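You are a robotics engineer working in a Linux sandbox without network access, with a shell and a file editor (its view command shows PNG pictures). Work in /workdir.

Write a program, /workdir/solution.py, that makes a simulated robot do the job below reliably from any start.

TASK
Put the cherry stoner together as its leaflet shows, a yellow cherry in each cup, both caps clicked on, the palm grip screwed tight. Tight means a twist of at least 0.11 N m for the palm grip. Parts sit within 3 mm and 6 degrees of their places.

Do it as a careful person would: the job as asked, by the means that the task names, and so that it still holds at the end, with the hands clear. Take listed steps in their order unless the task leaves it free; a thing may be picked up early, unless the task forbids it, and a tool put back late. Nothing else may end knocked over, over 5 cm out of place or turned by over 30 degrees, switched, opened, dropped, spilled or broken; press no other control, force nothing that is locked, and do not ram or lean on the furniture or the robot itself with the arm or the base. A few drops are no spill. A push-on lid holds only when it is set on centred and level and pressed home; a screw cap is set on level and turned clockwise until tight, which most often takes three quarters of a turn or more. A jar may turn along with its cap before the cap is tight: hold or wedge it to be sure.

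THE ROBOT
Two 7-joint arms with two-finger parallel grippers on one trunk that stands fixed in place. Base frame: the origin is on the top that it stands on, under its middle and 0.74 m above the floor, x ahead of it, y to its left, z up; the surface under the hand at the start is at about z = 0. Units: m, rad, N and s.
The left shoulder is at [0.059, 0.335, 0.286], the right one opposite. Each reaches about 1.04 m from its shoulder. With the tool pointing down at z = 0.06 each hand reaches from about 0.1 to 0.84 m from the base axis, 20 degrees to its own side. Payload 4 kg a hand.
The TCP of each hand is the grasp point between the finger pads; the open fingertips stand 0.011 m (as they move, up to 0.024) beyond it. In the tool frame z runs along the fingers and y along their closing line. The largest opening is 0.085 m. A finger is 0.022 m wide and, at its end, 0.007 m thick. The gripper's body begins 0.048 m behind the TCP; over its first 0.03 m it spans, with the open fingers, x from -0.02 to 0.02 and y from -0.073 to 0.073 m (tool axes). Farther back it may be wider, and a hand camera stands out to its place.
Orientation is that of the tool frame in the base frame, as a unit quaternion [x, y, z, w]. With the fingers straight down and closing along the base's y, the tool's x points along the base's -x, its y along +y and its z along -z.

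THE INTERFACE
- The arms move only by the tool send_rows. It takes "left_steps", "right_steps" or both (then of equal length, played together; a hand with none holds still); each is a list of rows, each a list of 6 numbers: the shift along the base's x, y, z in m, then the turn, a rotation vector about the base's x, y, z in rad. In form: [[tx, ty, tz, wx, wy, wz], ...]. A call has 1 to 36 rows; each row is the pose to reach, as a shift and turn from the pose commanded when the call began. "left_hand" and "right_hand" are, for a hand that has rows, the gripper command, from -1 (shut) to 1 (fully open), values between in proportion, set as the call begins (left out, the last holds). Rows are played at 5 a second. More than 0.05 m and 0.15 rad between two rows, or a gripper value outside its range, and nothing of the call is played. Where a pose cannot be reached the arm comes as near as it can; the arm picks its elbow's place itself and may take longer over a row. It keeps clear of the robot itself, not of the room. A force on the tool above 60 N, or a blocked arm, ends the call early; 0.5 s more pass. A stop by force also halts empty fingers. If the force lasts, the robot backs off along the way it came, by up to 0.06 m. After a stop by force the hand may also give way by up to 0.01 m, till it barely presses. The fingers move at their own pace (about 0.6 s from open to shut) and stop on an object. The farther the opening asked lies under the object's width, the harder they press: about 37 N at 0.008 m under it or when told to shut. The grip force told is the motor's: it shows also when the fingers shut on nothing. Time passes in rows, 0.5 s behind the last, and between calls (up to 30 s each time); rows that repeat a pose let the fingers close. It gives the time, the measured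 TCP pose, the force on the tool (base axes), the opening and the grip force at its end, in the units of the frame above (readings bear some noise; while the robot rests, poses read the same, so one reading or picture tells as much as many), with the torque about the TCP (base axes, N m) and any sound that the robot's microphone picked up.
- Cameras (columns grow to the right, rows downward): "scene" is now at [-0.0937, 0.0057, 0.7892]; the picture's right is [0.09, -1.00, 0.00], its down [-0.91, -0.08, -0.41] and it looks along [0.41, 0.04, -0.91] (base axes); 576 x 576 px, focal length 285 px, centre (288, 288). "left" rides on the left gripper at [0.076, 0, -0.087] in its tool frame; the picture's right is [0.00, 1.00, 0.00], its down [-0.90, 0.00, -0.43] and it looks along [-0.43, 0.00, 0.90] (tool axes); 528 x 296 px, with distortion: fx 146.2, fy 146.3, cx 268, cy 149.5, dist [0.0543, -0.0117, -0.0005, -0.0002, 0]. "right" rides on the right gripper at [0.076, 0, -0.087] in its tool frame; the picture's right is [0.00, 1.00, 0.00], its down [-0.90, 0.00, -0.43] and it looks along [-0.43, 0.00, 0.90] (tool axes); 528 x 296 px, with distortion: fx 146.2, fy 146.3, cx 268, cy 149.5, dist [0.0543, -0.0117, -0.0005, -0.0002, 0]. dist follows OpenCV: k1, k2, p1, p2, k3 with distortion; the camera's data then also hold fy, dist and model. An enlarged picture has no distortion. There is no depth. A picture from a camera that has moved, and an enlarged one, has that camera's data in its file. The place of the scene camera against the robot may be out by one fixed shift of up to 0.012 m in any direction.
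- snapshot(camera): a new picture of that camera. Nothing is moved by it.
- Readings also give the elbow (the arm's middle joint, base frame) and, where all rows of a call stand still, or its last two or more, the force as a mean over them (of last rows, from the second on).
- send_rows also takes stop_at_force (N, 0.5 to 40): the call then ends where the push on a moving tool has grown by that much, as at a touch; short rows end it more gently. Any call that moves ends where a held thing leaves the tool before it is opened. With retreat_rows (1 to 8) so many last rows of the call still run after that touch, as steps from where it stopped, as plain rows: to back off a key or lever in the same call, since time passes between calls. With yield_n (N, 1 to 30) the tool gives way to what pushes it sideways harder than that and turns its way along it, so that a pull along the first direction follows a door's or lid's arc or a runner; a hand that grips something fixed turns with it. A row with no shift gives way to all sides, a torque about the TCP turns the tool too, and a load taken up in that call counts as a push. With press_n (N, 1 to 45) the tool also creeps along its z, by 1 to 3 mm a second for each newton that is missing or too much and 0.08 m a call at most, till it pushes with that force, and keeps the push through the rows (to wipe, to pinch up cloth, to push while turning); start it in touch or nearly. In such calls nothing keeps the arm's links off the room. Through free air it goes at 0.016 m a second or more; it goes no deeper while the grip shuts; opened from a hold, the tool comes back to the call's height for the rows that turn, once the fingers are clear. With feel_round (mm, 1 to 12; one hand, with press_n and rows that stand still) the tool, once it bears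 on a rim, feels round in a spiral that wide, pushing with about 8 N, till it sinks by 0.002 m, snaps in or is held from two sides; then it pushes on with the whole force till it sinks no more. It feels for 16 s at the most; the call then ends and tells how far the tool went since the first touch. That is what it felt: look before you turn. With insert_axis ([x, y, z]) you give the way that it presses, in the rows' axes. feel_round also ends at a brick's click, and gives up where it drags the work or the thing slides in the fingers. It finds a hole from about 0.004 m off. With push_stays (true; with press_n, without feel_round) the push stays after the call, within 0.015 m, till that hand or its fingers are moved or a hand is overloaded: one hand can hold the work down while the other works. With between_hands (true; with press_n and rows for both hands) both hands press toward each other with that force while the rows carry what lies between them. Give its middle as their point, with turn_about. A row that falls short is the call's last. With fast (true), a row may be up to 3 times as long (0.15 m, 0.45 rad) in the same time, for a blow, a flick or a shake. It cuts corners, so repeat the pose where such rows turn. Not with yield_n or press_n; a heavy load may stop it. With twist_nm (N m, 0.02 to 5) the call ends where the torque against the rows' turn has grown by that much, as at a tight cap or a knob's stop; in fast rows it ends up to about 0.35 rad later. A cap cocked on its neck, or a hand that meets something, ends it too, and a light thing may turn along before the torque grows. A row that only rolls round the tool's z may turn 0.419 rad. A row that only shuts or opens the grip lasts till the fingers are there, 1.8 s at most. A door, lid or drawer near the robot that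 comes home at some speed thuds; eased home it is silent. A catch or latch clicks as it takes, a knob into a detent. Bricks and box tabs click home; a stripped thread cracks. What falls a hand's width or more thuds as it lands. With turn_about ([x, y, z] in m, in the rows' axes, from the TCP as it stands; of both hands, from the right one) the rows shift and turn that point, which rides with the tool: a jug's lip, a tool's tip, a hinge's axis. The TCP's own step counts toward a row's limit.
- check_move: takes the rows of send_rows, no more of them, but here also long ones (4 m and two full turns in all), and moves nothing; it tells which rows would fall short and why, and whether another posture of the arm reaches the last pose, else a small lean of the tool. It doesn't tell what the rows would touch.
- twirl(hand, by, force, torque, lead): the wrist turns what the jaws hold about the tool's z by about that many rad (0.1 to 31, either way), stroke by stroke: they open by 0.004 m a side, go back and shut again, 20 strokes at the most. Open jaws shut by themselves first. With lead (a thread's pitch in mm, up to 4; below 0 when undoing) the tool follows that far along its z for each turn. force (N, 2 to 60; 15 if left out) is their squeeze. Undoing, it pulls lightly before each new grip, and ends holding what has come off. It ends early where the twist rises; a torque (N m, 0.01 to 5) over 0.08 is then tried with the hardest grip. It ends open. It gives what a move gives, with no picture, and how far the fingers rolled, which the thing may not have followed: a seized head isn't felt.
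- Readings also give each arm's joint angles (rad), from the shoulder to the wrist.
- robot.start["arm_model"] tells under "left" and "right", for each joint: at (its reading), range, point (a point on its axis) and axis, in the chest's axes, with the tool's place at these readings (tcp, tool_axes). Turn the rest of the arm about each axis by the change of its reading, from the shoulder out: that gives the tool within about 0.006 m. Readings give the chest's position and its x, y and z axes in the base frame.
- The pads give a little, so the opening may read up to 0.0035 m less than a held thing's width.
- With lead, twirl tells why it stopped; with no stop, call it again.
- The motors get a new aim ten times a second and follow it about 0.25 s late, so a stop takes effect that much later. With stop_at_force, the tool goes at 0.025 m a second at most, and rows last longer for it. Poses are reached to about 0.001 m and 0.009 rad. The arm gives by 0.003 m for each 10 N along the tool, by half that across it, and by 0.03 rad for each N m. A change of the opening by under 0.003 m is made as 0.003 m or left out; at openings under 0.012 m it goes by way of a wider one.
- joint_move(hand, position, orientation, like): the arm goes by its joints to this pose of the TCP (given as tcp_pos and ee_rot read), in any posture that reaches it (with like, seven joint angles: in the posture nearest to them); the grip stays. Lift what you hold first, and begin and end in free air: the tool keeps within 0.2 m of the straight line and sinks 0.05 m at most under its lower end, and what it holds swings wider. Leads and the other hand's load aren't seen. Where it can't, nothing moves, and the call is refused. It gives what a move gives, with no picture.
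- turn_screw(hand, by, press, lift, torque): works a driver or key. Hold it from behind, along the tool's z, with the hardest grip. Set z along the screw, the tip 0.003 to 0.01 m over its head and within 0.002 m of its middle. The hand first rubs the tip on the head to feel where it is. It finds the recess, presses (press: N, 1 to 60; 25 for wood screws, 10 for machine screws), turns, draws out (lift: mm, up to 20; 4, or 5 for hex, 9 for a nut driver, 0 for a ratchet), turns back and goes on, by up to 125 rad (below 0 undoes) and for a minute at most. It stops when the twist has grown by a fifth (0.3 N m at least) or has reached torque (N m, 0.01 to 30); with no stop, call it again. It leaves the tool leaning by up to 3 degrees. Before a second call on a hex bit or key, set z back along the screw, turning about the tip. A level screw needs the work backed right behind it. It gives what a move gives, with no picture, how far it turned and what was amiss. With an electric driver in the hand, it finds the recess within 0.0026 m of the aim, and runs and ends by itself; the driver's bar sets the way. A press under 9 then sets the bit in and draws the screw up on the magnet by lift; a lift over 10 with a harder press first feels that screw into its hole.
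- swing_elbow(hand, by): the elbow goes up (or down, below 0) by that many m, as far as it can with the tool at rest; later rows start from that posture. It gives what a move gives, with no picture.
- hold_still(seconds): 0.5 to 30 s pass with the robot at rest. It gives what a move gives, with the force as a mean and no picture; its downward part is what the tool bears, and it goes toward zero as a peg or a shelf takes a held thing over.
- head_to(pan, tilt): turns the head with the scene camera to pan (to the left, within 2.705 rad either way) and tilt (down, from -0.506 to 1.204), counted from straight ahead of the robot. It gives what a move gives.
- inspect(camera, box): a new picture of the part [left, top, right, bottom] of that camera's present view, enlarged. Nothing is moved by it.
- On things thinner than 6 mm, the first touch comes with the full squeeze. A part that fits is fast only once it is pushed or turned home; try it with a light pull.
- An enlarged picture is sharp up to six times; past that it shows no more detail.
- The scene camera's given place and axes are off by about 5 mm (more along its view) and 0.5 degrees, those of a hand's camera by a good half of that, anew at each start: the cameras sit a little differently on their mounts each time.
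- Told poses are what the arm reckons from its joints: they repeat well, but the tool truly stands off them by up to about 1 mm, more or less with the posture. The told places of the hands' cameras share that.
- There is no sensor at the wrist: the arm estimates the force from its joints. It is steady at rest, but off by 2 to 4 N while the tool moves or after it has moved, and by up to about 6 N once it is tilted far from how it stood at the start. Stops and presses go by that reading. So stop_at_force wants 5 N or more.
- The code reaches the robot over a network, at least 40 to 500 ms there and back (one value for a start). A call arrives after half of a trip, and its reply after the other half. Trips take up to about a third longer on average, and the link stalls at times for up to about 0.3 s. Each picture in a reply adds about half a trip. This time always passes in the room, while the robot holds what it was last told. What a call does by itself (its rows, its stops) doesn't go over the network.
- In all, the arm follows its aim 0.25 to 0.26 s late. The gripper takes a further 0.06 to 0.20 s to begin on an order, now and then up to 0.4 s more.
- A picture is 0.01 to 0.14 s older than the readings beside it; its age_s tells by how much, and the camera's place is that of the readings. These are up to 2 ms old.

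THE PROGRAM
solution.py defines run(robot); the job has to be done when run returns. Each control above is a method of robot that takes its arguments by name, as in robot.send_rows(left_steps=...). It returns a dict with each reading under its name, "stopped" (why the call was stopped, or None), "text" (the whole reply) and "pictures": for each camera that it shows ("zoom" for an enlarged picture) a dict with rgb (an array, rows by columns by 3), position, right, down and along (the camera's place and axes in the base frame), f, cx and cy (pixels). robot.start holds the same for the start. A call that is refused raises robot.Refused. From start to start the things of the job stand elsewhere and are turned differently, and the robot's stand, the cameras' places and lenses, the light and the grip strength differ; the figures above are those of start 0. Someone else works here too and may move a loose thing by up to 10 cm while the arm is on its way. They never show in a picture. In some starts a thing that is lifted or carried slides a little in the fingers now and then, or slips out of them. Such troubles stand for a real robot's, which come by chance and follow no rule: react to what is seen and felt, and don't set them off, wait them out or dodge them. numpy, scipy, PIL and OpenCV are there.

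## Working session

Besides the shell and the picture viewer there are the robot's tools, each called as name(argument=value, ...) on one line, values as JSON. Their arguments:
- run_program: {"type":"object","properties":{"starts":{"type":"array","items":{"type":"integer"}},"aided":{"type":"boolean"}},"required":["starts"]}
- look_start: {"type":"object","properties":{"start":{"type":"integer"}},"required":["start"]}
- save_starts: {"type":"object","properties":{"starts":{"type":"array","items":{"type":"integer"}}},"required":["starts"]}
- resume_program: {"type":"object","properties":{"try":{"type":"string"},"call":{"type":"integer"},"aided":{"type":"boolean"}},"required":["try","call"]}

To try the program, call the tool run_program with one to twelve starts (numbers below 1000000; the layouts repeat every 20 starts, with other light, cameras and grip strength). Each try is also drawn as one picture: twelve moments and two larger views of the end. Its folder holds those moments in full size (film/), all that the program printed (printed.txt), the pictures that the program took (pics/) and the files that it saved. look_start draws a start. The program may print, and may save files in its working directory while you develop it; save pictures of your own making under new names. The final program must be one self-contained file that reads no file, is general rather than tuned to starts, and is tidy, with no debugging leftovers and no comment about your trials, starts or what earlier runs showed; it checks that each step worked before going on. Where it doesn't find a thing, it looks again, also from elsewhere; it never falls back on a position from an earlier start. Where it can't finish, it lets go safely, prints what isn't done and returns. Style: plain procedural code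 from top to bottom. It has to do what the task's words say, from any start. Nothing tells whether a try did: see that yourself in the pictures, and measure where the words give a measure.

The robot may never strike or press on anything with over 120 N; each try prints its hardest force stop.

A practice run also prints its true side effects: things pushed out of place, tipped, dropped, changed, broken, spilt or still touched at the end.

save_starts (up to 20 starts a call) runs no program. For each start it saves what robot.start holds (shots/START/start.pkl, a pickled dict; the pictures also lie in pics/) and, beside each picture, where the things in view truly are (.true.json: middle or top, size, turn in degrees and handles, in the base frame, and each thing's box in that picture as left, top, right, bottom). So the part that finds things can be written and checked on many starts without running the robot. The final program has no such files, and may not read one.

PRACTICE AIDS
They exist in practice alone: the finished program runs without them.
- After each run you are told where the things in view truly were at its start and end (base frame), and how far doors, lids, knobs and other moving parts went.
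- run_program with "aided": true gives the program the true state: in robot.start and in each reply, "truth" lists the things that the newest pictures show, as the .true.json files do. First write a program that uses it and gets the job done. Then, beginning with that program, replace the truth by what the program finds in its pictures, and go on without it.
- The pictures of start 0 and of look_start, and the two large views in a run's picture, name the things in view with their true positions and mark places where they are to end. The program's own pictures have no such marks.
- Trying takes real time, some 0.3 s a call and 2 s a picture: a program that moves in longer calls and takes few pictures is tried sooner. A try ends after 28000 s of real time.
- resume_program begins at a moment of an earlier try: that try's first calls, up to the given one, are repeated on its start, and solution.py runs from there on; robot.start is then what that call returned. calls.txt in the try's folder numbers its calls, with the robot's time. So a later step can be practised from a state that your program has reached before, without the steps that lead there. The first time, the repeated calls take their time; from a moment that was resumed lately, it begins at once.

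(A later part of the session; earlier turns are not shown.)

```bash
cd /workdir && cat src/30_pictures.py src/40_finding.py
```

```text
# ---------------------------------------------------------------- pictures

PIXELS_A_METRE = 2000


def camera_frame(data):
    pose = shift(*data["position"])
    pose[:3, :3] = Rotation.from_matrix(np.column_stack([data["right"], data["down"], data["along"]])).as_matrix()
    return pose


def camera_pose(picture):
    return picture.told @ S.mount[picture.camera]


def project(picture, points):
    local = apply(inverse(camera_pose(picture)), points)
    return local[..., :2] / np.maximum(local[..., 2:], 0.005) * picture.f + picture.centre


def paint(picture, pieces, grow=0):
    """Marks the pixels that these convex pieces cover."""
    mask = np.zeros(picture.rgb.shape[:2], np.uint8)
    for piece in pieces:
        if apply(inverse(camera_pose(picture)), piece)[:, 2].min() > 0.005:
            cv2.fillConvexPoly(mask, cv2.convexHull(project(picture, piece).round().astype(np.int32)), 1)
    return cv2.dilate(mask, np.ones((2 * grow + 1, 2 * grow + 1), np.uint8)) > 0


def develop(picture, robot_pieces):
    """Adds where the robot is not in the way, and brightness and tints as against the wooden top."""
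    picture.clear = ~paint(picture, robot_pieces, 4)
    red, green, blue = cv2.split(np.log(cv2.GaussianBlur(picture.rgb.astype(np.float32), (0, 0), 0.8) + 12))
    tints = np.dstack([green, red - green, green - blue])
    wood = picture.clear & (np.abs(tints - [4.9, 0.27, 0.6]) < [0.8, 0.17, 0.3]).all(-1)
    if wood.mean() > 0.05:
        S.wood[picture.camera] = np.median(tints[wood][::7], axis=0)
    picture.wood = S.wood[picture.camera]
    picture.tints = (tints - picture.wood).astype(np.float32)
    picture.look = None
    return picture


def enlarge(camera, box, depth=np.inf):
    """An enlarged picture; what lies of the robot beyond the depth is mere background."""
    data = command("inspect", camera=camera, box=[int(edge) for edge in box])["pictures"]["zoom"]
    picture = SimpleNamespace(camera=camera, rgb=np.asarray(data["rgb"]), told=camera_frame(data), f=data["f"],
                              centre=np.array([data["cx"], data["cy"]]) - 0.5,
                              tool=tool(camera) if camera in HANDS else None)
    pieces = list(TRUNK)
    for hand in HANDS:
        pieces += arm_pieces(hand) + [apply(tool(hand), piece) for piece in gripper_blocks(opening(hand))]
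    view = inverse(picture.told)
    return develop(picture, [piece for piece in pieces if apply(view, piece)[:, 2].min() < depth])


def photograph(camera, points):
    """A list with one enlarged picture that takes in these points, or none if they are out of view."""
    lens = S.lens[camera]
    told = camera_frame(lens) if camera == "scene" else tool(camera) @ CAMERA_IN_TOOL
    local = apply(inverse(told @ S.mount[camera]), points)
    rays = np.clip(local[:, :2] / np.maximum(local[:, 2:], 0.01), -1.6, 1.6)
    square = (rays**2).sum(1, keepdims=True)
    k1, k2 = lens.get("dist", (0, 0))[:2]
    pixels = rays * (1 + k1 * square + k2 * square**2) * lens["f"] + [lens["cx"], lens["cy"]]
    size = np.array(np.shape(lens["rgb"])[1::-1])
    low, high = np.clip(pixels.min(0), 0, size), np.clip(pixels.max(0) + 1, 0, size)
    if (high - low).min() < 8:
        return []
    span = size * min(1, max(*(high - low) / size, lens["f"] / (PIXELS_A_METRE * max(local[:, 2].mean(), 0.1))))
    low = np.clip((low + high - span) / 2, 0, size - span)
    return [enlarge(camera, [*low, *low + span], local[:, 2].max())]


def without(pictures, things):
    """The pictures with these things blanked out."""
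    pieces = [apply(thing.pose, piece) for thing in things for piece in SOLIDS[thing.kind]]
    pictures = [copy.copy(picture) for picture in pictures]
    for picture in pictures:
        picture.clear = picture.clear & ~paint(picture, pieces, 3)
    return pictures


def grid(low, high, step):
    """A patch of the table: rows run along x, columns along y."""
    low = np.asarray(low[:2], float)
    return SimpleNamespace(low=low, step=step, shape=tuple(((high[:2] - low) / step).astype(int) + 1))


def from_above(picture, image, area, height):
    """What an image holds where the points of a level patch appear in it; 0 outside of it."""
    view = inverse(camera_pose(picture))[:3] @ np.array(
        [[0, area.step, area.low[0]], [area.step, 0, area.low[1]], [0, 0, height], [0, 0, 1]])
    lens = np.array([[picture.f, 0, picture.centre[0]], [0, picture.f, picture.centre[1]], [0, 0, 1]])
    return cv2.warpPerspective(image.astype(np.float32), lens @ view, area.shape[::-1],
                               flags=cv2.INTER_LINEAR | cv2.WARP_INVERSE_MAP)


def ramp(values, zero, one):
    return np.clip((values - zero) / (one - zero), 0, 1)


# ---------------------------------------------------------------- calibration

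def align_readings(hand, views):
    """Takes out the steady offset between a tool's readings and the told places of its camera."""
    slopes, gaps = [], []
    for picture in (view[0] for view in views if view[0].camera == hand):
        pose = picture.told @ inverse(CAMERA_IN_TOOL)
        slopes.append(np.hstack([np.eye(3), pose[:3, :2]]))
        gaps.append(np.column_stack([pose[:3, 3] - picture.tool[:3, 3], rotation_between(picture.tool, pose)]))
    S.reading_offset[hand] = np.linalg.lstsq(np.vstack(slopes), np.vstack(gaps), rcond=None)[0][:3].T
    forget_aim(hand)


def grain_map(pictures, area):
    """The table's grain as seen from one place, and where it is bare wood."""
    grain, bare = np.zeros(area.shape, np.float32), np.zeros(area.shape, bool)
    for picture in pictures:
        wood = picture.clear & (np.abs(picture.tints) < [0.8, 0.1, 0.2]).all(-1)
        light = from_above(picture, picture.tints @ [2, 0, -1], area, 0)
        detail = cv2.GaussianBlur(light, (0, 0), 0.9) - cv2.GaussianBlur(light, (0, 0), 2.6)
        good = (from_above(picture, wood, area, 0) > 0.99) & (np.abs(detail) < 0.09)
        good = cv2.erode(good.astype(np.uint8), np.ones((9, 9), np.uint8)) > 0
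        grain[good] = detail[good]
        bare |= good
    return grain, cv2.blur(bare.astype(np.float32), (36, 36)) > 0.93


def match_grain(first, second, area, reach):
    """Pairs of table points that show the same grain in two maps, with a weight matrix for each."""
    half = 18
    both = first[1] & second[1]
    edge = half + reach
    pairs = []
    for i, j in itertools.product(*(range(edge, size - edge, 28) for size in area.shape)):
        if not both[i, j]:
            continue
        score = cv2.matchTemplate(second[0][i - edge:i + edge, j - edge:j + edge],
                                  first[0][i - half:i + half, j - half:j + half], cv2.TM_CCOEFF_NORMED)
        k, m = np.unravel_index(score.argmax(), score.shape)
        if score[k, m] < 0.55 or not (0 < k < 2 * reach and 0 < m < 2 * reach):
            continue
        top = score[k - 1:k + 2, m - 1:m + 2].astype(float)
        skew = (top[0, 2] + top[2, 0] - top[0, 0] - top[2, 2]) / 4
        sharpness = np.array([[top[:, 1] @ [-1, 2, -1], skew], [skew, top[1] @ [-1, 2, -1]]])
        if np.linalg.eigvalsh(sharpness)[0] > 0.001:
            peak = np.linalg.solve(sharpness, [top[2, 1] - top[0, 1], top[1, 2] - top[1, 0]]) / 2
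            spots = np.array([[i, j], [i + k - reach, j + m - reach] + peak]) * area.step + area.low
            pairs.append((*spots, np.linalg.cholesky(np.linalg.inv(np.linalg.inv(sharpness) / 20 + np.eye(2)))))
    return [np.array(column) for column in zip(*pairs)]


def calibrate(views, area):
    """Corrects how the three cameras sit, so that all views agree on the grain of the table."""
    cameras = list(S.mount)
    spread = np.array([[0.012] * 3 + [0.01] * 3 if camera == "scene" else [0.003] * 3 + [0.005] * 3
                       for camera in cameras]).ravel()

    def mounts(values):
        return {camera: shift(*six[:3]) @ turn(*six[3:]) for camera, six in zip(cameras, values.reshape(-1, 6))}

    def rays(view, spots):
        return apply(inverse(camera_pose(view[0])), np.column_stack([spots, np.zeros(len(spots))]))

    def landing(view, directions, mount):
        pose = view[0].told @ mount[view[0].camera]
        directions = directions @ pose[:3, :3].T
        return pose[:2, 3] - directions[:, :2] * pose[2, 3] / directions[:, 2:]

    def misfit(values, links):
        mount = mounts(values)
        gaps = [np.einsum("ni,nij->nj", landing(a, rays_a, mount) - landing(b, rays_b, mount), weights).ravel()
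                for a, rays_a, b, rays_b, weights in links]
        return np.concatenate([1000 * gap for gap in gaps] + [values / spread])

    values = np.zeros(len(spread))
    for reach in (30, 6, 3):
        maps = [grain_map(view, area) for view in views]
        links = []
        for (a, map_a), (b, map_b) in itertools.combinations(zip(views, maps), 2):
            pairs = match_grain(map_a, map_b, area, reach)
            if pairs:
                links.append((a, rays(a, pairs[0]), b, rays(b, pairs[1]), pairs[2]))
        result = least_squares(misfit, values, args=(links,), loss="soft_l1", f_scale=0.3, x_scale=0.001, max_nfev=30)
        values = result.x
        S.mount = mounts(values)
    return np.median(np.abs(result.fun)), len(result.fun) // 2


# ---------------------------------------------------------------- finding things

def likeness(picture, look):
    """How much each pixel looks like a material, from 0 to 1."""
    if look != picture.look:
        light, red, yellow = cv2.split(picture.tints)
        colour = 1 + (red + 0.5 * yellow) / float(picture.wood[1] + 0.5 * picture.wood[2])
        grey = ramp(colour, 0.85, 0.3)
        hue = red - 0.45 * yellow
        scarlet = ramp(hue, 0.3, 0.9)
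        if look == "red":
            image = scarlet
        elif look == "grey":
            image = grey * ramp(light, -1.2, -0.7)
        elif look == "white":
            image = grey * ramp(light, -0.4, 0.25)
        elif look == "black":
            image = np.maximum(ramp(light, -0.45, -1.2) * (1 - scarlet), grey * ramp(light, 0.2, -0.6))
        elif look == "fruit":
            image = ramp(light + 2.9 * red + 0.8 * yellow, 0.15, 0.65) * (1 - scarlet)
        elif look == "wire":
            green = np.ascontiguousarray(picture.rgb[..., 1])
            fine = np.abs(np.log((green + 12.0) / (cv2.medianBlur(green, 9) + 12.0)))
            image = ramp(cv2.blur(np.minimum(fine, 0.3), (5, 5)), 0.04, 0.13) * ramp(cv2.blur(colour, (5, 5)), 1.1, 0.8)
            image = cv2.morphologyEx(image, cv2.MORPH_OPEN, np.ones((5, 5), np.uint8))
        elif look == "beech":
            hue = hue + (picture.rgb[..., 0] > 240) * np.maximum(-red, 0)
            image = ramp(cv2.blur(hue, (3, 3)), -0.02, 0.06) * ramp(hue, 0.2, 0.12) * (1 - grey)
        else:
            image = np.maximum(ramp(np.abs(hue), 0.15, 0.25), ramp(colour, 1.3, 1.5))
            image = np.maximum(image, ramp(light, -0.9, -1.2))
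        picture.look, picture.likeness = look, image.astype(np.float32)
    return picture.likeness


def agreed(pictures, look, area, height):
    """The likeness over a level patch, averaged over the pictures that see it."""
    total = sum(from_above(picture, likeness(picture, look) * picture.clear, area, height) for picture in pictures)
    return total / (0.2 + sum(from_above(picture, picture.clear, area, height) for picture in pictures))


def template(faces, step):
    """A filter that answers to these faces, seen from above, standing out from their surroundings."""
    half = int(np.linalg.norm(np.vstack(faces)[:, :2], axis=1).max() / step) + 6
    mask = np.zeros((2 * half + 1, 2 * half + 1), np.uint8)
    for face in faces:
        corners = (16 * (face[:, 1::-1] / step + half)).round().astype(np.int32)
        cv2.fillConvexPoly(mask, cv2.convexHull(corners), 1, shift=4)
    gaps = cv2.distanceTransform(1 - mask, cv2.DIST_L2, 3)
    margin = (gaps > 1.5) & (gaps < 4.5)
    return (mask / mask.sum() - 1.4 * margin / margin.sum()).astype(np.float32)


def propose(seen, pictures, area, floors):
    """Likely poses of a thing within a patch of the table, each with its score."""
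    levels = {}
    for face in seen.faces:
        face = apply(seen.rest, face)
        for offset in (-0.02, 0, 0.02) if np.ptp(face[:, 2]) > 0.05 else (0,):
            levels.setdefault(round(face[:, 2].mean() + offset, 3), []).append(face)
    steps = int(seen.turns * max(8, np.abs(seen.faces[0]).max() / 0.0025))
    best, choice = np.zeros(area.shape, np.float32), np.zeros(area.shape + (2,))
    for floor in floors or seen.floors:
        maps = {height: agreed(pictures, seen.look, area, floor + height) for height in levels}
        for yaw in np.linspace(0, seen.turns * np.pi, max(steps, 1), endpoint=False):
            score = np.mean([cv2.filter2D(maps[height], -1,
                                          template([apply(turn(z=yaw), face) for face in faces], area.step))
                             for height, faces in levels.items()], axis=0)
            choice[score > best] = floor, yaw
            best = np.maximum(best, score)
    return [(best[i, j], flat_pose(*area.low + area.step * np.array([i, j]), *choice[i, j]) @ seen.rest)
            for i, j in np.argwhere((best == ndimage.maximum_filter(best, 9)) & (best > 0.08))]


def rim(picture, piece, spacing):
    """Points along the outline that a convex piece shows in a picture, and the way outward at each."""
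    eye = camera_pose(picture)
    order = cv2.convexHull(project(picture, piece).astype(np.float32), returnPoints=False)[:, 0]
    corners = piece[np.r_[order, order[0]]]
    sides = np.diff(corners, axis=0)
    lengths = np.linalg.norm(np.cross(sides, unit(corners[1:] - eye[:3, 3])), axis=1) + 1e-9
    ends = np.cumsum(lengths)
    steps = np.arange(spacing / 2, ends[-1], spacing)
    side = np.searchsorted(ends, steps)
    points = corners[side + 1] - sides[side] * ((ends[side] - steps) / lengths[side])[:, None]
    normals = unit(np.cross(sides[side], points - eye[:3, 3]))
    return points, normals * np.sign((normals * (points - piece.mean(0))).sum(1, keepdims=True))


def sample(picture, image, points):
    pixels = np.clip(project(picture, points), -1e4, 1e4).astype(np.float32)
    return cv2.remap(image, pixels, None, cv2.INTER_LINEAR)


def marked(picture, mask, points):
    return sample(picture, mask.view(np.uint8), points[None])[0] > 0


def edges(picture, seen, pose, frame, spread, reach):
    """Looks across a thing's expected outline for the true one, as far as its pose leaves room for.

    Gives a row for each point of the outline: how it moves outward with shifts and turns about the
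    frame, how far out the edge lies, the edge's strength, and its distance from the camera.
    """
    eye = camera_pose(picture)
    rims = []
    for index, piece in enumerate(seen.faces + seen.holes):
        piece = apply(pose, piece)
        if apply(inverse(eye), piece)[:, 2].min() > 0.005:
            points, normals = rim(picture, piece, 0.002)
            rims.append(np.hstack([points, normals if index < len(seen.faces) else -normals]))
    rims = np.vstack(rims + [np.zeros((1, 6))])
    rims = rims[marked(picture, picture.clear, rims[:, :3])]
    if len(seen.faces) > 1 and len(rims):
        whole = paint(picture, [apply(pose, face) for face in seen.faces])
        rims = rims[~marked(picture, whole, rims[:, :3] + 0.002 * rims[:, 3:])]
    if len(rims) < 4:
        return np.zeros((0, 9))
    points, normals = rims[:, :3], rims[:, 3:]
    slopes = np.hstack([normals @ frame[:3, :3], np.cross(points - frame[:3, 3], normals) @ frame[:3, :3]])
    ranges = np.linalg.norm(points - eye[:3, 3], axis=1, keepdims=True)
    reach = np.minimum(reach, 0.0018 + 2 * np.linalg.norm(slopes * spread, axis=1, keepdims=True))
    offsets = np.linspace(-1, 1, 25) * reach
    stride = np.maximum(1.2 * ranges / picture.f, reach / 12)
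    inner, outer = (points[:, None] + normals[:, None] * (offsets + way * stride)[..., None] for way in (-1, 1))
    strength = np.linalg.norm(sample(picture, picture.tints, inner) - sample(picture, picture.tints, outer), axis=2)
    strength = 0.3 * np.tanh(strength / 0.3)
    image = likeness(picture, seen.look)
    strength += np.maximum(sample(picture, image, inner) - sample(picture, image, outer), -0.1)
    strength *= np.exp(-0.5 * (offsets / reach)**2) * (sample(picture, picture.clear.view(np.uint8), outer) > 0)
    top = strength.max(1, keepdims=True)
    peak = np.take_along_axis(offsets, strength.argmax(1)[:, None], 1)
    weights = np.maximum(strength - 0.6 * top, 1e-9) * (np.abs(offsets - peak) < reach / 3)
    return np.column_stack([slopes, (weights * offsets).sum(1) / weights.sum(1), np.maximum(top, 0), ranges])


def fit(seen, pose, pictures, frame, spread, reaches=(0.006, 0.004, 0.003, 0.002, 0.002)):
    """Shifts and turns a pose about a frame until the thing's outline lies on the edges in the pictures.

    The spread tells how far it may be off along and about each axis of the frame. Also tells how
    well the outline then matches, from 0 to 1.
    """
    prior = np.diag(np.r_[np.maximum(spread, 1e-6), 0.0005]**-2)
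    values = np.zeros(7)
    start = inverse(frame) @ pose
    for reach in reaches:
        found = [edges(picture, seen, pose, frame, spread, reach) for picture in pictures]
        rows = np.vstack(found + [np.zeros((0, 9))])
        slopes, (offsets, strengths, ranges) = np.column_stack([rows[:, :6], np.ones(len(rows))]), rows[:, 6:].T
        wanted = offsets + slopes[:, :6] @ values[:6]
        trust = ramp(strengths, 0.05, 0.4) / (5 * (0.0003 + 0.0007 * ranges)**2)
        for _ in range(4):
            weights = trust / (1 + ((wanted - slopes @ values) / (reach / 4))**2)
            values = np.linalg.solve(slopes.T * weights @ slopes + prior, slopes.T * weights @ wanted)
        pose = frame @ shift(*values[:3]) @ turn(*values[3:6]) @ start
    if not len(rows):
        return pose, 0.0
    hits = (np.abs(wanted - slopes @ values) < 0.001) * ramp(strengths, 0.15, 0.5)
    eyes = np.repeat([picture.told[:3, 3] for picture in pictures], [len(part) for part in found], axis=0)
    views = np.unique(eyes.round(2), axis=0, return_inverse=True)[1].ravel()
    shares = np.bincount(views, hits) / (np.bincount(views) + 8)
    return pose, (np.sort(shares)[-3:].mean() + hits.sum() / (len(hits) + 8)) / 2


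def boxes_round(pieces):
    """The middles and half sizes of the boxes round these pieces."""
    lows, highs = np.array([(piece.min(0), piece.max(0)) for piece in pieces]).transpose(1, 0, 2)
    return (lows + highs) / 2, (highs - lows) / 2


def least_gap(boxes, points):
    """How near the points come to the boxes; below 0 inside."""
    excess = np.abs(points.T[:, None] - boxes[0].T[..., None]) - boxes[1].T[..., None]
    deepest = excess.max(0).min()
    return deepest if deepest < 0 else np.sqrt((np.maximum(excess, 0)**2).sum(0).min())


def resting_as(seen, pose):
    """A thing on the table; its step is set once it is mounted, and it is fast once it needs no more work."""
    return SimpleNamespace(kind=seen.kind, seen=seen, pose=pose, step=None, fast=False, moves=0)


def middle(thing):
    return apply(thing.pose, SOLIDS[thing.kind][0].mean(0))


def resting_frame(thing):
    """A frame in the middle of a thing that is level when the thing rests as in its sight."""
    frame = thing.pose @ inverse(thing.seen.rest)
    frame[:3, 3] = middle(thing)
    return frame


def taken(points, things):
    """Whether any of these points lies within one of the things, or among the clutter."""
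    return (any(least_gap(boxes_round(SOLIDS[thing.kind]), apply(inverse(thing.pose), points)) < 0
                for thing in things)
            or np.any(np.linalg.norm(S.clutter - points.mean(0)[:2], axis=1) < 0.012))


def core(kind, pose):
    """Points well inside a thing."""
    piece = apply(pose, SOLIDS[kind][0])
    return np.vstack([piece.mean(0), 0.4 * piece.mean(0) + 0.6 * piece])


def displacement(kind, first, second):
    """How far apart two poses of a thing are, at its farthest corner."""
    corners = SOLIDS[kind][0]
    return np.linalg.norm(apply(first, corners) - apply(second, corners), axis=1).max()


def floor_under(place, known):
    """The height of the flat top that lies under a point."""
    tops = [apply(thing.pose, SOLIDS[thing.kind][0])[:, 2].max() for thing in known
            if thing.kind in ("base", "plate", "cherry holder", "spring holder", "bar holder")
            and least_gap(boxes_round(SOLIDS[thing.kind][:1]), apply(inverse(thing.pose), [place]) * [1, 1, 0]) < 0.001]
    return max([top for top in tops if top < place[2]], default=0.0)


def pin_down(seen, pose, pictures, known):
    """A thing with its pose refined from a rough one, and with how well it matches the pictures.

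    It is taken to rest level on what lies under it, unless a part matches clearly better otherwise.
    """
    thing = resting_as(seen, pose)
    pictures = [picture for picture in pictures
                if marked(picture, picture.clear, apply(pose, SKINS[seen.kind][::5])).any()]
    spin = (seen.turns > 0) * (0.3 if seen.kind in FASTENED else 0.1)
    tilts = [0.03 * (seen.kind == "plate" or seen is LYING["bar"]), 0.03 * (seen.kind in LONG)]
    thing.pose, thing.match = fit(seen, pose, pictures, resting_frame(thing), [0.005] * 3 + tilts + [spin])
    upright = thing.pose @ inverse(seen.rest)
    floor = floor_under(middle(thing), known)
    level = flat_pose(*upright[:2, 3], floor, yaw_of(upright)) @ seen.rest
    aloft = seen.kind in PARTS and displacement(seen.kind, level, thing.pose) > 0.007
    sink = 0.002 * (seen.kind == "cherry" and floor > 0)
    level, match = fit(seen, level, pictures, shift(*middle(thing)), [0.005, 0.005, sink, 0, 0, spin],
                       (0.004, 0.002, 0.002))
    if not aloft or match > thing.match - 0.08:
        thing.pose, thing.match = level, match
    return thing


def bore_evidence(pose, pictures):
    """How well a cap's pose agrees with the dark bore showing at its open end, and not at the other."""
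    evidence, weight = 0.0, 0.3
    for picture, (z, sign) in itertools.product(pictures, ((0, 1), (19, -1))):
        points = apply(pose, np.vstack([ring(1.5, z, count=8), ring(7, z, count=8)]))
        facing = sign * unit(points[0] - picture.told[:3, 3]) @ pose[:3, 2]
        if facing > 0.3 and marked(picture, picture.clear, points).all():
            redness = sample(picture, picture.tints, points[None])[0] @ [1, 1, 0]
            evidence += facing * sign * (ramp(redness[8:].mean() - redness[:8].mean(), 0.1, 0.5) - 0.5)
            weight += facing
    return evidence / weight


def pitched(seen, pose, pitch):
    """A resting pose with one end raised."""
    frame = pose @ inverse(seen.rest)
    frame[2, 3] = max(frame[2, 3], 0.11 * abs(pitch))
    return frame @ turn(y=pitch) @ seen.rest


def guesses(kind, count, pictures, area, known, floors):
    """The likeliest ways in which a kind of thing rests, as score, sight and pose.

    A long part is also tried with either end raised. A stubby part is sought as a blob, and then
    tried in all of its resting poses.
    """
    def likeliest(seen):
        proposals = sorted(propose(seen, pictures, area, floors), key=lambda proposal: -proposal[0])
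        return itertools.islice((pair for pair in proposals if not taken(core(kind, pair[1]), known)), count)

    sights = [seen for seen in SIGHTS if seen.kind == kind]
    if kind not in FASTENED:
        return [(score, seen, pitched(seen, pose, pitch))
                for seen in sights for rank, (score, pose) in enumerate(likeliest(seen))
                for pitch in ((0, -0.12, 0.12) if kind in LONG and rank < 2 else (0,))]
    blob = sight(kind, sights[0].look, 0, [ball(sights[0].pinch[0] / 2 - 1)], floors=RAISED)
    return [(score, seen, pose @ turn(z=yaw) @ seen.rest) for score, pose in likeliest(blob)
            for seen in sights for yaw in np.arange(8 if seen.turns else 1) * np.pi / 4]


def search(kind, count, pictures, area, known, floors=None):
    """Up to so many things of a kind that the pictures show within a patch, besides the known ones."""
    candidates = []
    for score, seen, pose in guesses(kind, count + 4, pictures, area, known, floors):
        thing = pin_down(seen, pose, pictures, known)
        if kind in FASTENED and thing.match > 0.5:
            thing = pin_down(seen, thing.pose, pictures, known)
        thing.merit = thing.match + score + (0.5 * bore_evidence(thing.pose, pictures) if kind == "cap" else 0)
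        candidates.append(thing)
    found = []
    for thing in sorted(candidates, key=lambda thing: -thing.merit):
        if thing.merit > thing.seen.least and len(found) < count and not taken(core(kind, thing.pose), known + found):
            found.append(thing)
    return found


def find_clutter(pictures, area, known):
    """Spots where something else stands that is tall and not of wood."""
    pictures = without(pictures, known)
    solid = np.min([agreed(pictures, "gaudy", area, height) for height in (0.02, 0.045, 0.07)], axis=0)
    solid = ndimage.binary_dilation(ndimage.binary_erosion(solid > 0.7, iterations=4), iterations=9)
    return np.argwhere(solid[::5, ::5]) * 5 * area.step + area.low
```

```bash
cd /workdir && cat src/50_planning.py src/60_looking.py
```

```text
# ---------------------------------------------------------------- planning

HOVER = 0.07
ROOMY = 0.02
ROBOT_SKIN = skin(TRUNK + [rod(66, (0, 700)) + [*shoulder_place(hand), 0] for hand in HANDS], 0.014)
NO_POINTS = np.zeros((0, 3))


def obstacles(but=None):
    """Points on everything that stands on the table, but for one thing."""
    points = [apply(thing.pose, SKINS[thing.kind]) for thing in S.things if thing is not but]
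    points += [np.column_stack([S.clutter, np.full(len(S.clutter), height)]) for height in (0.02, 0.06, 0.1, 0.13)]
    return np.vstack(points + [ROBOT_SKIN])


def gripper_skin(pose, gap):
    return apply(pose, skin(gripper_blocks(gap), 0.008))


def clearance(pieces, poses, points, floor=-1.0, enough=ROOMY):
    """The least gap between the points and pieces that move through the poses, up to what is enough.

    The search ends as soon as the gap falls below the floor.
    """
    boxes = boxes_round(pieces)
    centre, half = boxes_round([np.vstack(pieces)])
    least = enough
    for pose in poses:
        local = (points - pose[:3, 3]) @ pose[:3, :3]
        for axis in (2, 0, 1):
            local = local[np.abs(local[:, axis] - centre[0, axis]) < half[0, axis] + least]
        if len(local):
            least = min(least, least_gap(boxes, local))
        if least < floor:
            break
    return least


def within(points, places, reach):
    """The points that lie over the patch of table round these places."""
    low, high = np.min(places, axis=0)[:2] - reach, np.max(places, axis=0)[:2] + reach
    return points[((points[:, :2] > low) & (points[:, :2] < high)).all(1)]


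def lowest(pieces, pose):
    return apply(pose, np.vstack(pieces))[:, 2].min()


def backed_off(pose, by):
    return pose @ shift(z=-by)


def raised(pose, by):
    return shift(z=by) @ pose


def awkwardness(hand, poses):
    """Strain on the joints, with a price on working close by the shoulder or far across."""
    poses = np.asarray(poses)
    wrists = poses[..., :2, 3] - WRIST_TO_TCP * poses[..., :2, 2]
    return (strain(hand, poses) + ramp(np.linalg.norm(wrists - shoulder_place(hand), axis=-1), 0.33, 0.15)
            + 0.6 * ramp(SIDE[hand] * wrists[..., 1], 0.1, -0.5))


def route(hand, start, goal, gap, points, load=None):
    """The stops of the lowest roomy way that goes straight up, across and straight down; None without one.

    The load is the kind of thing in the hand and its pose in the tool frame.
    """
    points = points[points[:, 2] > 0.07 - ROOMY]
    bodies = [(gripper_blocks(gap), np.eye(4))] + ([(SOLIDS[load[0]], load[1])] if load else [])
    best, best_gap = None, 0.0005
    for detour, height in itertools.product((0, 1, 2), np.arange(0.1, 0.37, 0.015)):
        stops = [raised(pose, max(0, height - pose[2, 3])) for pose in (start, goal)]
        if detour:
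            via = stops[detour - 1].copy()
            via[:3, 3] = (stops[0][:3, 3] + stops[1][:3, 3]) / 2 + [0.04, 0, 0]
            stops.insert(1, via)
        poses = trace(hand, stops)
        poses = [pose for pair in zip(stops[:1] + poses, poses) for pose in glide(hand, *pair, fine=3)] + stops[:1]
        if (min(lowest(pieces, pose @ hold) for pieces, hold in bodies for pose in poses) < 0.07
                or any(np.isinf(strain(hand, stop)) for stop in stops if stop[2, 3] < height + 0.001)):
            continue
        least = min(clearance(pieces, [pose @ hold for pose in poses], points, best_gap) for pieces, hold in bodies)
        if least > best_gap:
            best, best_gap = stops, least + 0.001
        if best_gap > ROOMY:
            break
    return best


def ways_to_hold(seen):
    """Grasps of a resting thing, cheapest first, each with the tool's pose in the frame that it rests in."""
    width, height, beyond = np.array(seen.pinch[:3]) / 1000
    leans = (0, 12, -12, 24, -24, 35, -35, 45, -45) + (() if seen.upright or seen.kind in LONG else (55, 65))
    openings = ((0, 0.018, 0), (0.4, 0.009, 0), (1.2, 0.009, 0.0028), (1.2, 0.009, -0.0028))
    ways = []
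    for along, lean, flip in itertools.product(seen.pinch[3], leans, (0,) if seen.upright else (0, np.pi)):
        pose = tool_pose([along / 1000, 0, height], flip, np.radians(lean)) @ shift(z=beyond - tip_depth(width))
        pose = raised(pose, max(0, 0.002 - lowest(gripper_blocks(width), pose)))
        hold = inverse(pose) @ seen.rest
        if seen.kind == "cherry":
            hold = shift(*apply(hold, [0, 0, height])) @ turn(y=np.pi) @ shift(z=-height)
        cost = abs(lean) / 40 + abs(abs(along) - abs(seen.pinch[3][0])) / (30 if seen.turns else 6)
        ways += [SimpleNamespace(cost=cost + price, pose=pose @ shift(y=aside), hold=hold, width=width,
                                 gap=width + spare, lean=lean, style=(along, lean, flip))
                 for price, spare, aside in openings]
    return sorted(ways, key=lambda way: way.cost)


def spins(seen):
    """The turns about the vertical that leave a resting thing as it is."""
    return np.array([turn(z=yaw) for yaw in np.linspace(0, 2 * np.pi, (24, 2, 1)[seen.turns], endpoint=False)])


def cheapest_pose(hand, poses, prices, gap, points, limit):
    """Of tool poses for taking or leaving a thing, the best one and its cost, if that is below the limit.

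    What lies under the fingertips only has to be missed; for all else, a narrow gap has its price.
    """
    costs = prices + awkwardness(hand, np.array([poses, backed_off(poses, HOVER)])).max(0)
    costs += 2 * ramp(poses[:, 2, 2], -0.7, -0.4)
    pieces, best = gripper_blocks(gap), None
    costs[(poses[:, 2, 2] > -0.4) | ((poses[:, 2, :3] @ np.vstack(pieces).T).min(1) + poses[:, 2, 3] < 0.001)] = np.inf
    for pose in S.shunned[hand]:
        costs += 1.5 * (np.abs(poses - pose) < [0.4, 0.4, 0.4, 0.02]).all((1, 2))
    for index in np.argsort(costs):
        if costs[index] >= limit:
            break
        pose = poses[index]
        near = within(points, [pose[:3, 3], apply(pose, [0, 0, -0.4])], 0.13)
        under = near[:, 2] < lowest(pieces, pose) - 0.001
        least = clearance(pieces, [backed_off(pose, by) for by in (0, 0.02, 0.045, HOVER)], near[~under], 0.0, 0.009)
        cost = costs[index] + ((0.009 - least) / 0.0045)**2
        if least > 0 and cost < limit:
            best, limit = pose, cost
    return best, limit


def best_plan(things, targets, prices=0.0, hands=HANDS, straight=False, beside=NO_POINTS):
    """The cheapest way to take one of these things and leave it at one of the target poses, or None.

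    A straight grasp does not lean; the points beside are in the way only while the thing is taken.
    """
    best, limit = None, 8.0
    for thing, hand in sorted(itertools.product(things, hands),
                              key=lambda pair: awkwardness(pair[1], tool_pose(middle(pair[0]), SIDE[pair[1]] * 2.0))):
        points = obstacles(but=thing)
        around = np.vstack([points, beside])
        resting = thing.pose @ inverse(thing.seen.rest) @ spins(thing.seen)
        placings = {}
        for way in ways_to_hold(thing.seen):
            cost = way.cost + 0.1 * (hand != S.busy_hand)
            if cost >= limit or straight and way.lean:
                continue
            pick, cost = cheapest_pose(hand, resting @ way.pose, cost, way.gap, around, limit)
            if pick is None:
                continue
            if way.style not in placings:
                places = np.array(targets) @ inverse(way.hold)
                placings[way.style] = cheapest_pose(hand, places, prices + 0.15 * (1 - places[:, 0, 0]),
                                                    way.width + 0.009, points, limit)
            place, price = placings[way.style]
            if place is not None and cost + price < limit:
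                limit = cost + price - 0.05
                best = SimpleNamespace(thing=thing, hand=hand, way=way, cost=cost + price, place=place,
                                       grasp=inverse(thing.pose) @ pick, offer=None)
        if limit < 0.7:
            break
    return best


def plan_handover(bar, targets):
    """A plan for one hand to take over a lying bar upright, with the other hand's plan to offer it."""
    plans = []
    for giver in HANDS:
        slant = turn(z=np.pi * (giver == "right")) @ turn(x=np.pi / 4) @ shift(z=-0.036)
        meetings = np.array([shift(*place) @ slant
                             for place in itertools.product((0.3, 0.34, 0.38), (-0.04, 0, 0.04), (0.24, 0.28, 0.32))])
        prices = np.min([awkwardness(OTHER[giver], backed_off(meetings @ tool_pose([0, 0, 0.05], yaw), HOVER))
                         for yaw in (0, np.pi)], axis=0)
        offer = best_plan([bar], meetings, prices, [giver], straight=True)
        if offer:
            offered = resting_as(UPRIGHT["bar"], offer.place @ offer.way.hold)
            plan = best_plan([offered], targets, 0.0, [OTHER[giver]], True, gripper_skin(offer.place, offer.way.gap))
            if plan:
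                plan.thing, plan.offer, plan.cost = bar, offer, plan.cost + offer.cost
                plans.append(plan)
    return min(plans, key=lambda plan: plan.cost, default=None)


def plan_mounting(parts, step):
    """The best plan to bring one of these parts to a step's seat, or None."""
    targets = S.base.pose @ step.seat @ spins(UPRIGHT[step.kind])
    if step.kind == "bar" and not parts[0].seen.upright:
        return plan_handover(parts[0], targets)
    return best_plan(parts, targets, straight=step.kind == "palm grip")


def free_spots(thing, seen):
    """Level frames with room around them in which a thing can rest as in the sight, each with a price, best first."""
    if seen is UPRIGHT["bar"]:
        return [(0.0, raised(holder.pose, 0.01)) for holder in S.things
                if "bar holder" in holder.kind and distance(holder.pose, thing.pose) > 0.02]
    area = grid([0.12, S.base.pose[1, 3] - 0.38], np.array([0.62, S.base.pose[1, 3] + 0.38]), 0.004)
    cells = ((np.vstack([obstacles(but=thing), S.blocked])[:, :2] - area.low) / area.step).round().astype(int)
    free = np.ones(area.shape, bool)
    free[tuple(cells[((cells >= 0) & (cells < area.shape)).all(1)].T)] = False
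    room = ndimage.distance_transform_edt(np.pad(free, 1))[1:-1, 1:-1] * area.step
    outline = apply(seen.rest, SKINS[thing.kind])[::7]
    cells = np.repeat(np.argwhere(room[::4, ::4] > 0.02) * 4, 12 * seen.turns if thing.kind in LONG else 1, axis=0)
    spots = []
    for index, cell in enumerate(cells):
        place, spin = area.low + area.step * cell, turn(z=index * 7 * np.pi / 12)
        spare = ndimage.map_coordinates(room, (apply(spin, outline)[:, :2] / area.step + cell).T, order=0).min()
        if spare > 0.012:
            nearest = min(np.linalg.norm(place - shoulder_place(hand)) for hand in HANDS)
            price = (2 * ramp(spare, 0.045, 0.012) + np.linalg.norm(place - thing.pose[:2, 3])
                     + 20 * max(0, 0.3 - nearest) + 5 * max(0, 0.22 - place[0]))
            spots.append((price, shift(*place) @ spin))
    return sorted(spots, key=lambda spot: spot[0])[:400]


def with_spins(seen, spots, rest):
    """The poses and prices of a thing that rests on these spots, in all the turns that make no difference to it."""
    poses = np.vstack([frame @ spins(seen) @ rest for _, frame in spots])
    return poses, np.repeat([price for price, _ in spots], len(spins(seen)))


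def overturned(part):
    """Whether a part has to be stood up on the table before it can be mounted."""
    return part.kind in FASTENED and not part.seen.upright


def righted(seen):
    """The sight that comes next on the way to standing upright."""
    return UPRIGHT[seen.kind] if seen.rest[2, 2] > -0.5 else LYING[seen.kind]


def release_pose(first, second):
    """The pose in which a part is let go to change from one sight to another; onto its side it topples a little."""
    if first.rest[2, 2] > -0.5 or second is first:
        return second.rest
    height = second.pinch[1] / 1000
    return shift(z=height + 0.001) @ turn(y=0.13) @ shift(z=-height) @ second.rest


def leads_on(seen, frame, step):
    """A plan to mount or to right the part for a step, were it resting on a spot as in the sight; or None."""
    part = resting_as(seen, frame @ seen.rest)
    if overturned(part):
        return best_plan([part], frame @ spins(UPRIGHT[part.kind]) @ release_pose(seen, righted(seen)))
    return plan_mounting([part], step)


def plan_moving(thing, seen, step):
    """The best plan to leave a thing on a free spot, resting as in the sight; None without one."""
    spots = free_spots(thing, seen)
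    if thing.kind == step.kind:
        onward = ((price, frame, leads_on(seen, frame, step)) for price, frame in spots[::5])
        spots = list(itertools.islice(((price + plan.cost / 2, frame) for price, frame, plan in onward if plan), 30))
    return spots and best_plan([thing], *with_spins(seen, spots[:60], release_pose(thing.seen, seen)))
# ---------------------------------------------------------------- looking the table over

# Places of view for the left hand, mirrored for the right: x, y from the base, z, yaw and lean in degrees.
VIEWPOINTS = [(0.46, 0.36, 0.31, 0, 15), (0.42, 0.25, 0.24, 90, 0), (0.41, 0.17, 0.24, 180, 0),
              (0.42, 0.2, 0.31, 235, -12)]
MORE_VIEWPOINTS = [(0.33, 0.14, 0.24, 200, -10), (0.38, 0.36, 0.26, 170, -15), (0.44, 0.2, 0.3, 40, 10),
                   (0.42, 0.15, 0.3, -30, 10)]

# The floors on which a missing part is sought at last, for it may lie on top of something.
PERCHED = (0.02, 0.03, 0.04, 0.054)

# How far a thing may be off, along and about its axes.
ON_THE_TABLE = (0.003, 0.003, 0.0012, 0, 0, 0.03)
IN_THE_AIR = (0.003, 0.003, 0.0015, 0, 0.005, 0.03)


def home(hand):
    return tool_pose([0.445, SIDE[hand] * 0.6, 0.33], SIDE[hand] * 2.0)


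def move_both(goals):
    play({hand: trace(hand, [S.aim[hand], goals(hand)]) + [goals(hand)] for hand in HANDS}, gap=0.085)


def clear_the_view():
    if S.busy_hand:
        with suppress(Setback):
            go_home(S.busy_hand)
    move_both(lambda hand: raised(S.aim[hand], max(0, 0.32 - S.aim[hand][2, 3])))
    move_both(home)
    for hand in HANDS:
        if distance(tool(hand), home(hand)) > 0.01 or np.abs(joints(hand) - postures(hand, home(hand)))[3:].max() > 0.6:
            jump(hand, home(hand))
    S.busy_hand = None


def scene_view():
    tile = block((-190, 190), (-190, 190), (0,))
    return [picture for x, y in itertools.product((0.17, 0.52), (-0.48, -0.16, 0.16, 0.48))
            for picture in photograph("scene", tile + [x, y, 0])]


def hand_views(viewpoints, centre):
    views = []
    for x, y, z, yaw, lean in viewpoints:
        move_both(lambda hand: tool_pose([x, centre + SIDE[hand] * y, z], SIDE[hand] * np.radians(yaw), np.radians(lean)))
        views += [[enlarge(hand, [u, v, u + 212, v + 119]) for u in (64, 260) for v in (0, 100)] for hand in HANDS]
    return views


def find_base(pictures, area, mounted):
    """The base, where it was or else wherever it is now; a setback without it."""
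    if S.base:
        with suppress(Setback):
            confirm(S.base, without(pictures, mounted))
            return
    bases = search("base", 1, pictures, area, [])
    if not bases:
        raise Setback("the base cannot be found")
    S.base = bases[0]
    yaw = S.base_yaw + (yaw_of(S.base.pose) - S.base_yaw + np.pi / 2) % np.pi - np.pi / 2
    S.base.pose, S.base_yaw = flat_pose(*S.base.pose[:2, 3], 0, yaw), yaw


def take_stock(pictures, area, mounted):
    """Finds everything on the table, and checks the mounted parts that no long part covers."""
    S.clutter = np.zeros((0, 2))
    find_base(pictures, area, mounted)
    for thing in mounted:
        thing.pose = S.base.pose @ thing.step.seat
    S.things = [S.base]
    for thing in mounted:
        above = [other for other in mounted if other.pose[2, 3] > thing.pose[2, 3]]
        covered = above and any(other.kind in LONG for other in above + [thing])
        if thing.kind in FASTENED or covered or in_place(thing, without(pictures, above)):
            S.things.append(thing)
    for kind in ("tray", "plate", "leaflet", "bar", "cherry holder", "spring holder", "bar holder",
                 "palm grip", "cap", "cherry", "spring"):
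        if kind == "cherry holder":
            S.clutter = find_clutter(pictures, area, S.things)
        bars = [bar for bar in loose("bar") if bar.seen.upright]
        if kind == "bar holder" and bars:
            S.things.append(SimpleNamespace(kind="hidden bar holder", step=None,
                                            pose=flat_pose(*bars[0].pose[:2, 3], 0, yaw_of(bars[0].pose))))
        elif "holder" in kind:
            S.things += search(kind, 1, without(pictures, S.things), area, S.things)
        elif shortfall(kind):
            S.things += search(kind, shortfall(kind), pictures, area, S.things)
    for step in open_steps():
        thing = resting_as(UPRIGHT[step.kind], S.base.pose @ step.seat)
        if shortfall(step.kind) and step.kind == S.last_kind and in_place(thing, pictures):
            count_as_mounted(thing, step)


def count_as_mounted(thing, step):
    thing.seen, thing.pose, thing.step = UPRIGHT[thing.kind], S.base.pose @ step.seat, step
    thing.fast = thing.fast or thing.kind not in FASTENED
    if not any(other is thing for other in S.things):
        S.things.append(thing)


def open_steps():
    return [step for step in STEPS if not any(thing.step is step for thing in S.things)]


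def shortfall(kind):
    return PARTS.get(kind, 1) - sum(thing.kind == kind for thing in S.things)


def loose(*kinds):
    return [thing for thing in S.things if thing.kind in (kinds or PARTS) and not thing.step]


def survey():
    """Looks the whole table over with all cameras, and from more places while a part is missing."""
    mounted = [thing for thing in S.things if thing.step]
    clear_the_view()
    views = [scene_view()]
    S.clutter = np.zeros((0, 2))
    bases = search("base", 1, views[0], grid([0.1, -0.45], np.array([0.65, 0.45]), 0.002), [])
    centre = np.clip(bases[0].pose[1, 3], -0.2, 0.2) if bases else 0.0
    area = grid([-0.04, centre - 0.6], np.array([0.76, centre + 0.56]), 0.002)
    for viewpoints in (VIEWPOINTS, MORE_VIEWPOINTS):
        views += hand_views(viewpoints, centre)
        clear_the_view()
        if not S.calibrated:
            for hand in HANDS:
                align_readings(hand, views)
            calibrate(views, grid([0.03, centre - 0.55], np.array([0.66, centre + 0.55]), 0.001))
            S.calibrated = True
        take_stock(sum(views, []), area, mounted)
        if not any(shortfall(kind) for kind in PARTS):
            return
    for kind in filter(shortfall, PARTS):
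        S.things += search(kind, shortfall(kind), sum(views, []), area, S.things, PERCHED)


def close_ups(kind, pose, cameras):
    """Pictures of the place where a thing should be; two from a hand's camera if the thing is long."""
    corners = np.vstack(SOLIDS[kind])
    (x0, y0, z0), (x1, y1, z1) = 1000 * corners.min(0) - 12, 1000 * corners.max(0) + 12
    pictures = []
    for camera in cameras:
        for span in ((x0, 10), (-10, x1)) if x1 > 90 and camera != "scene" else ((x0, x1),):
            pictures += photograph(camera, apply(pose, block(span, (y0, y1), (z0, z1))))
    return pictures


def confirm(thing, pictures, spread=ON_THE_TABLE):
    """Refines where a thing is; a setback if it is not there any more."""
    freedom = spread * np.r_[[1] * 5, thing.seen.turns > 0]
    pose, match = fit(thing.seen, thing.pose, pictures, resting_frame(thing), freedom)
    if match < 0.3 or distance(pose, thing.pose) > 0.007:
        raise Setback(f"the {thing.kind} is not where it was")
    thing.pose = raised(pose, thing.pose[2, 3] - pose[2, 3]) if spread is ON_THE_TABLE else pose


def sight_base(camera):
    """The base's pose as a camera sees it, if it does; a setback if it shows that the base is not in its place."""
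    base, spread = copy.copy(S.base), (0.0015, 0.0015, 0, 0, 0, 0.03)
    covering = [thing for thing in S.things if thing.step] + [load.thing for load in S.load.values() if load]
    pictures = without(close_ups("base", base.pose, [camera]), covering)
    if sum(len(edges(picture, base.seen, base.pose, base.pose, spread, 0.002)) for picture in pictures) > 40:
        confirm(base, pictures, spread)
    return base.pose


def in_place(thing, pictures):
    """Whether the pictures show a part in the seat where it is thought to be."""
    pose, match = fit(thing.seen, thing.pose, pictures, thing.pose, [0.0015] * 3 + [0] * 3)
    return match > 0.3 and distance(pose, thing.pose) < 0.0045
```

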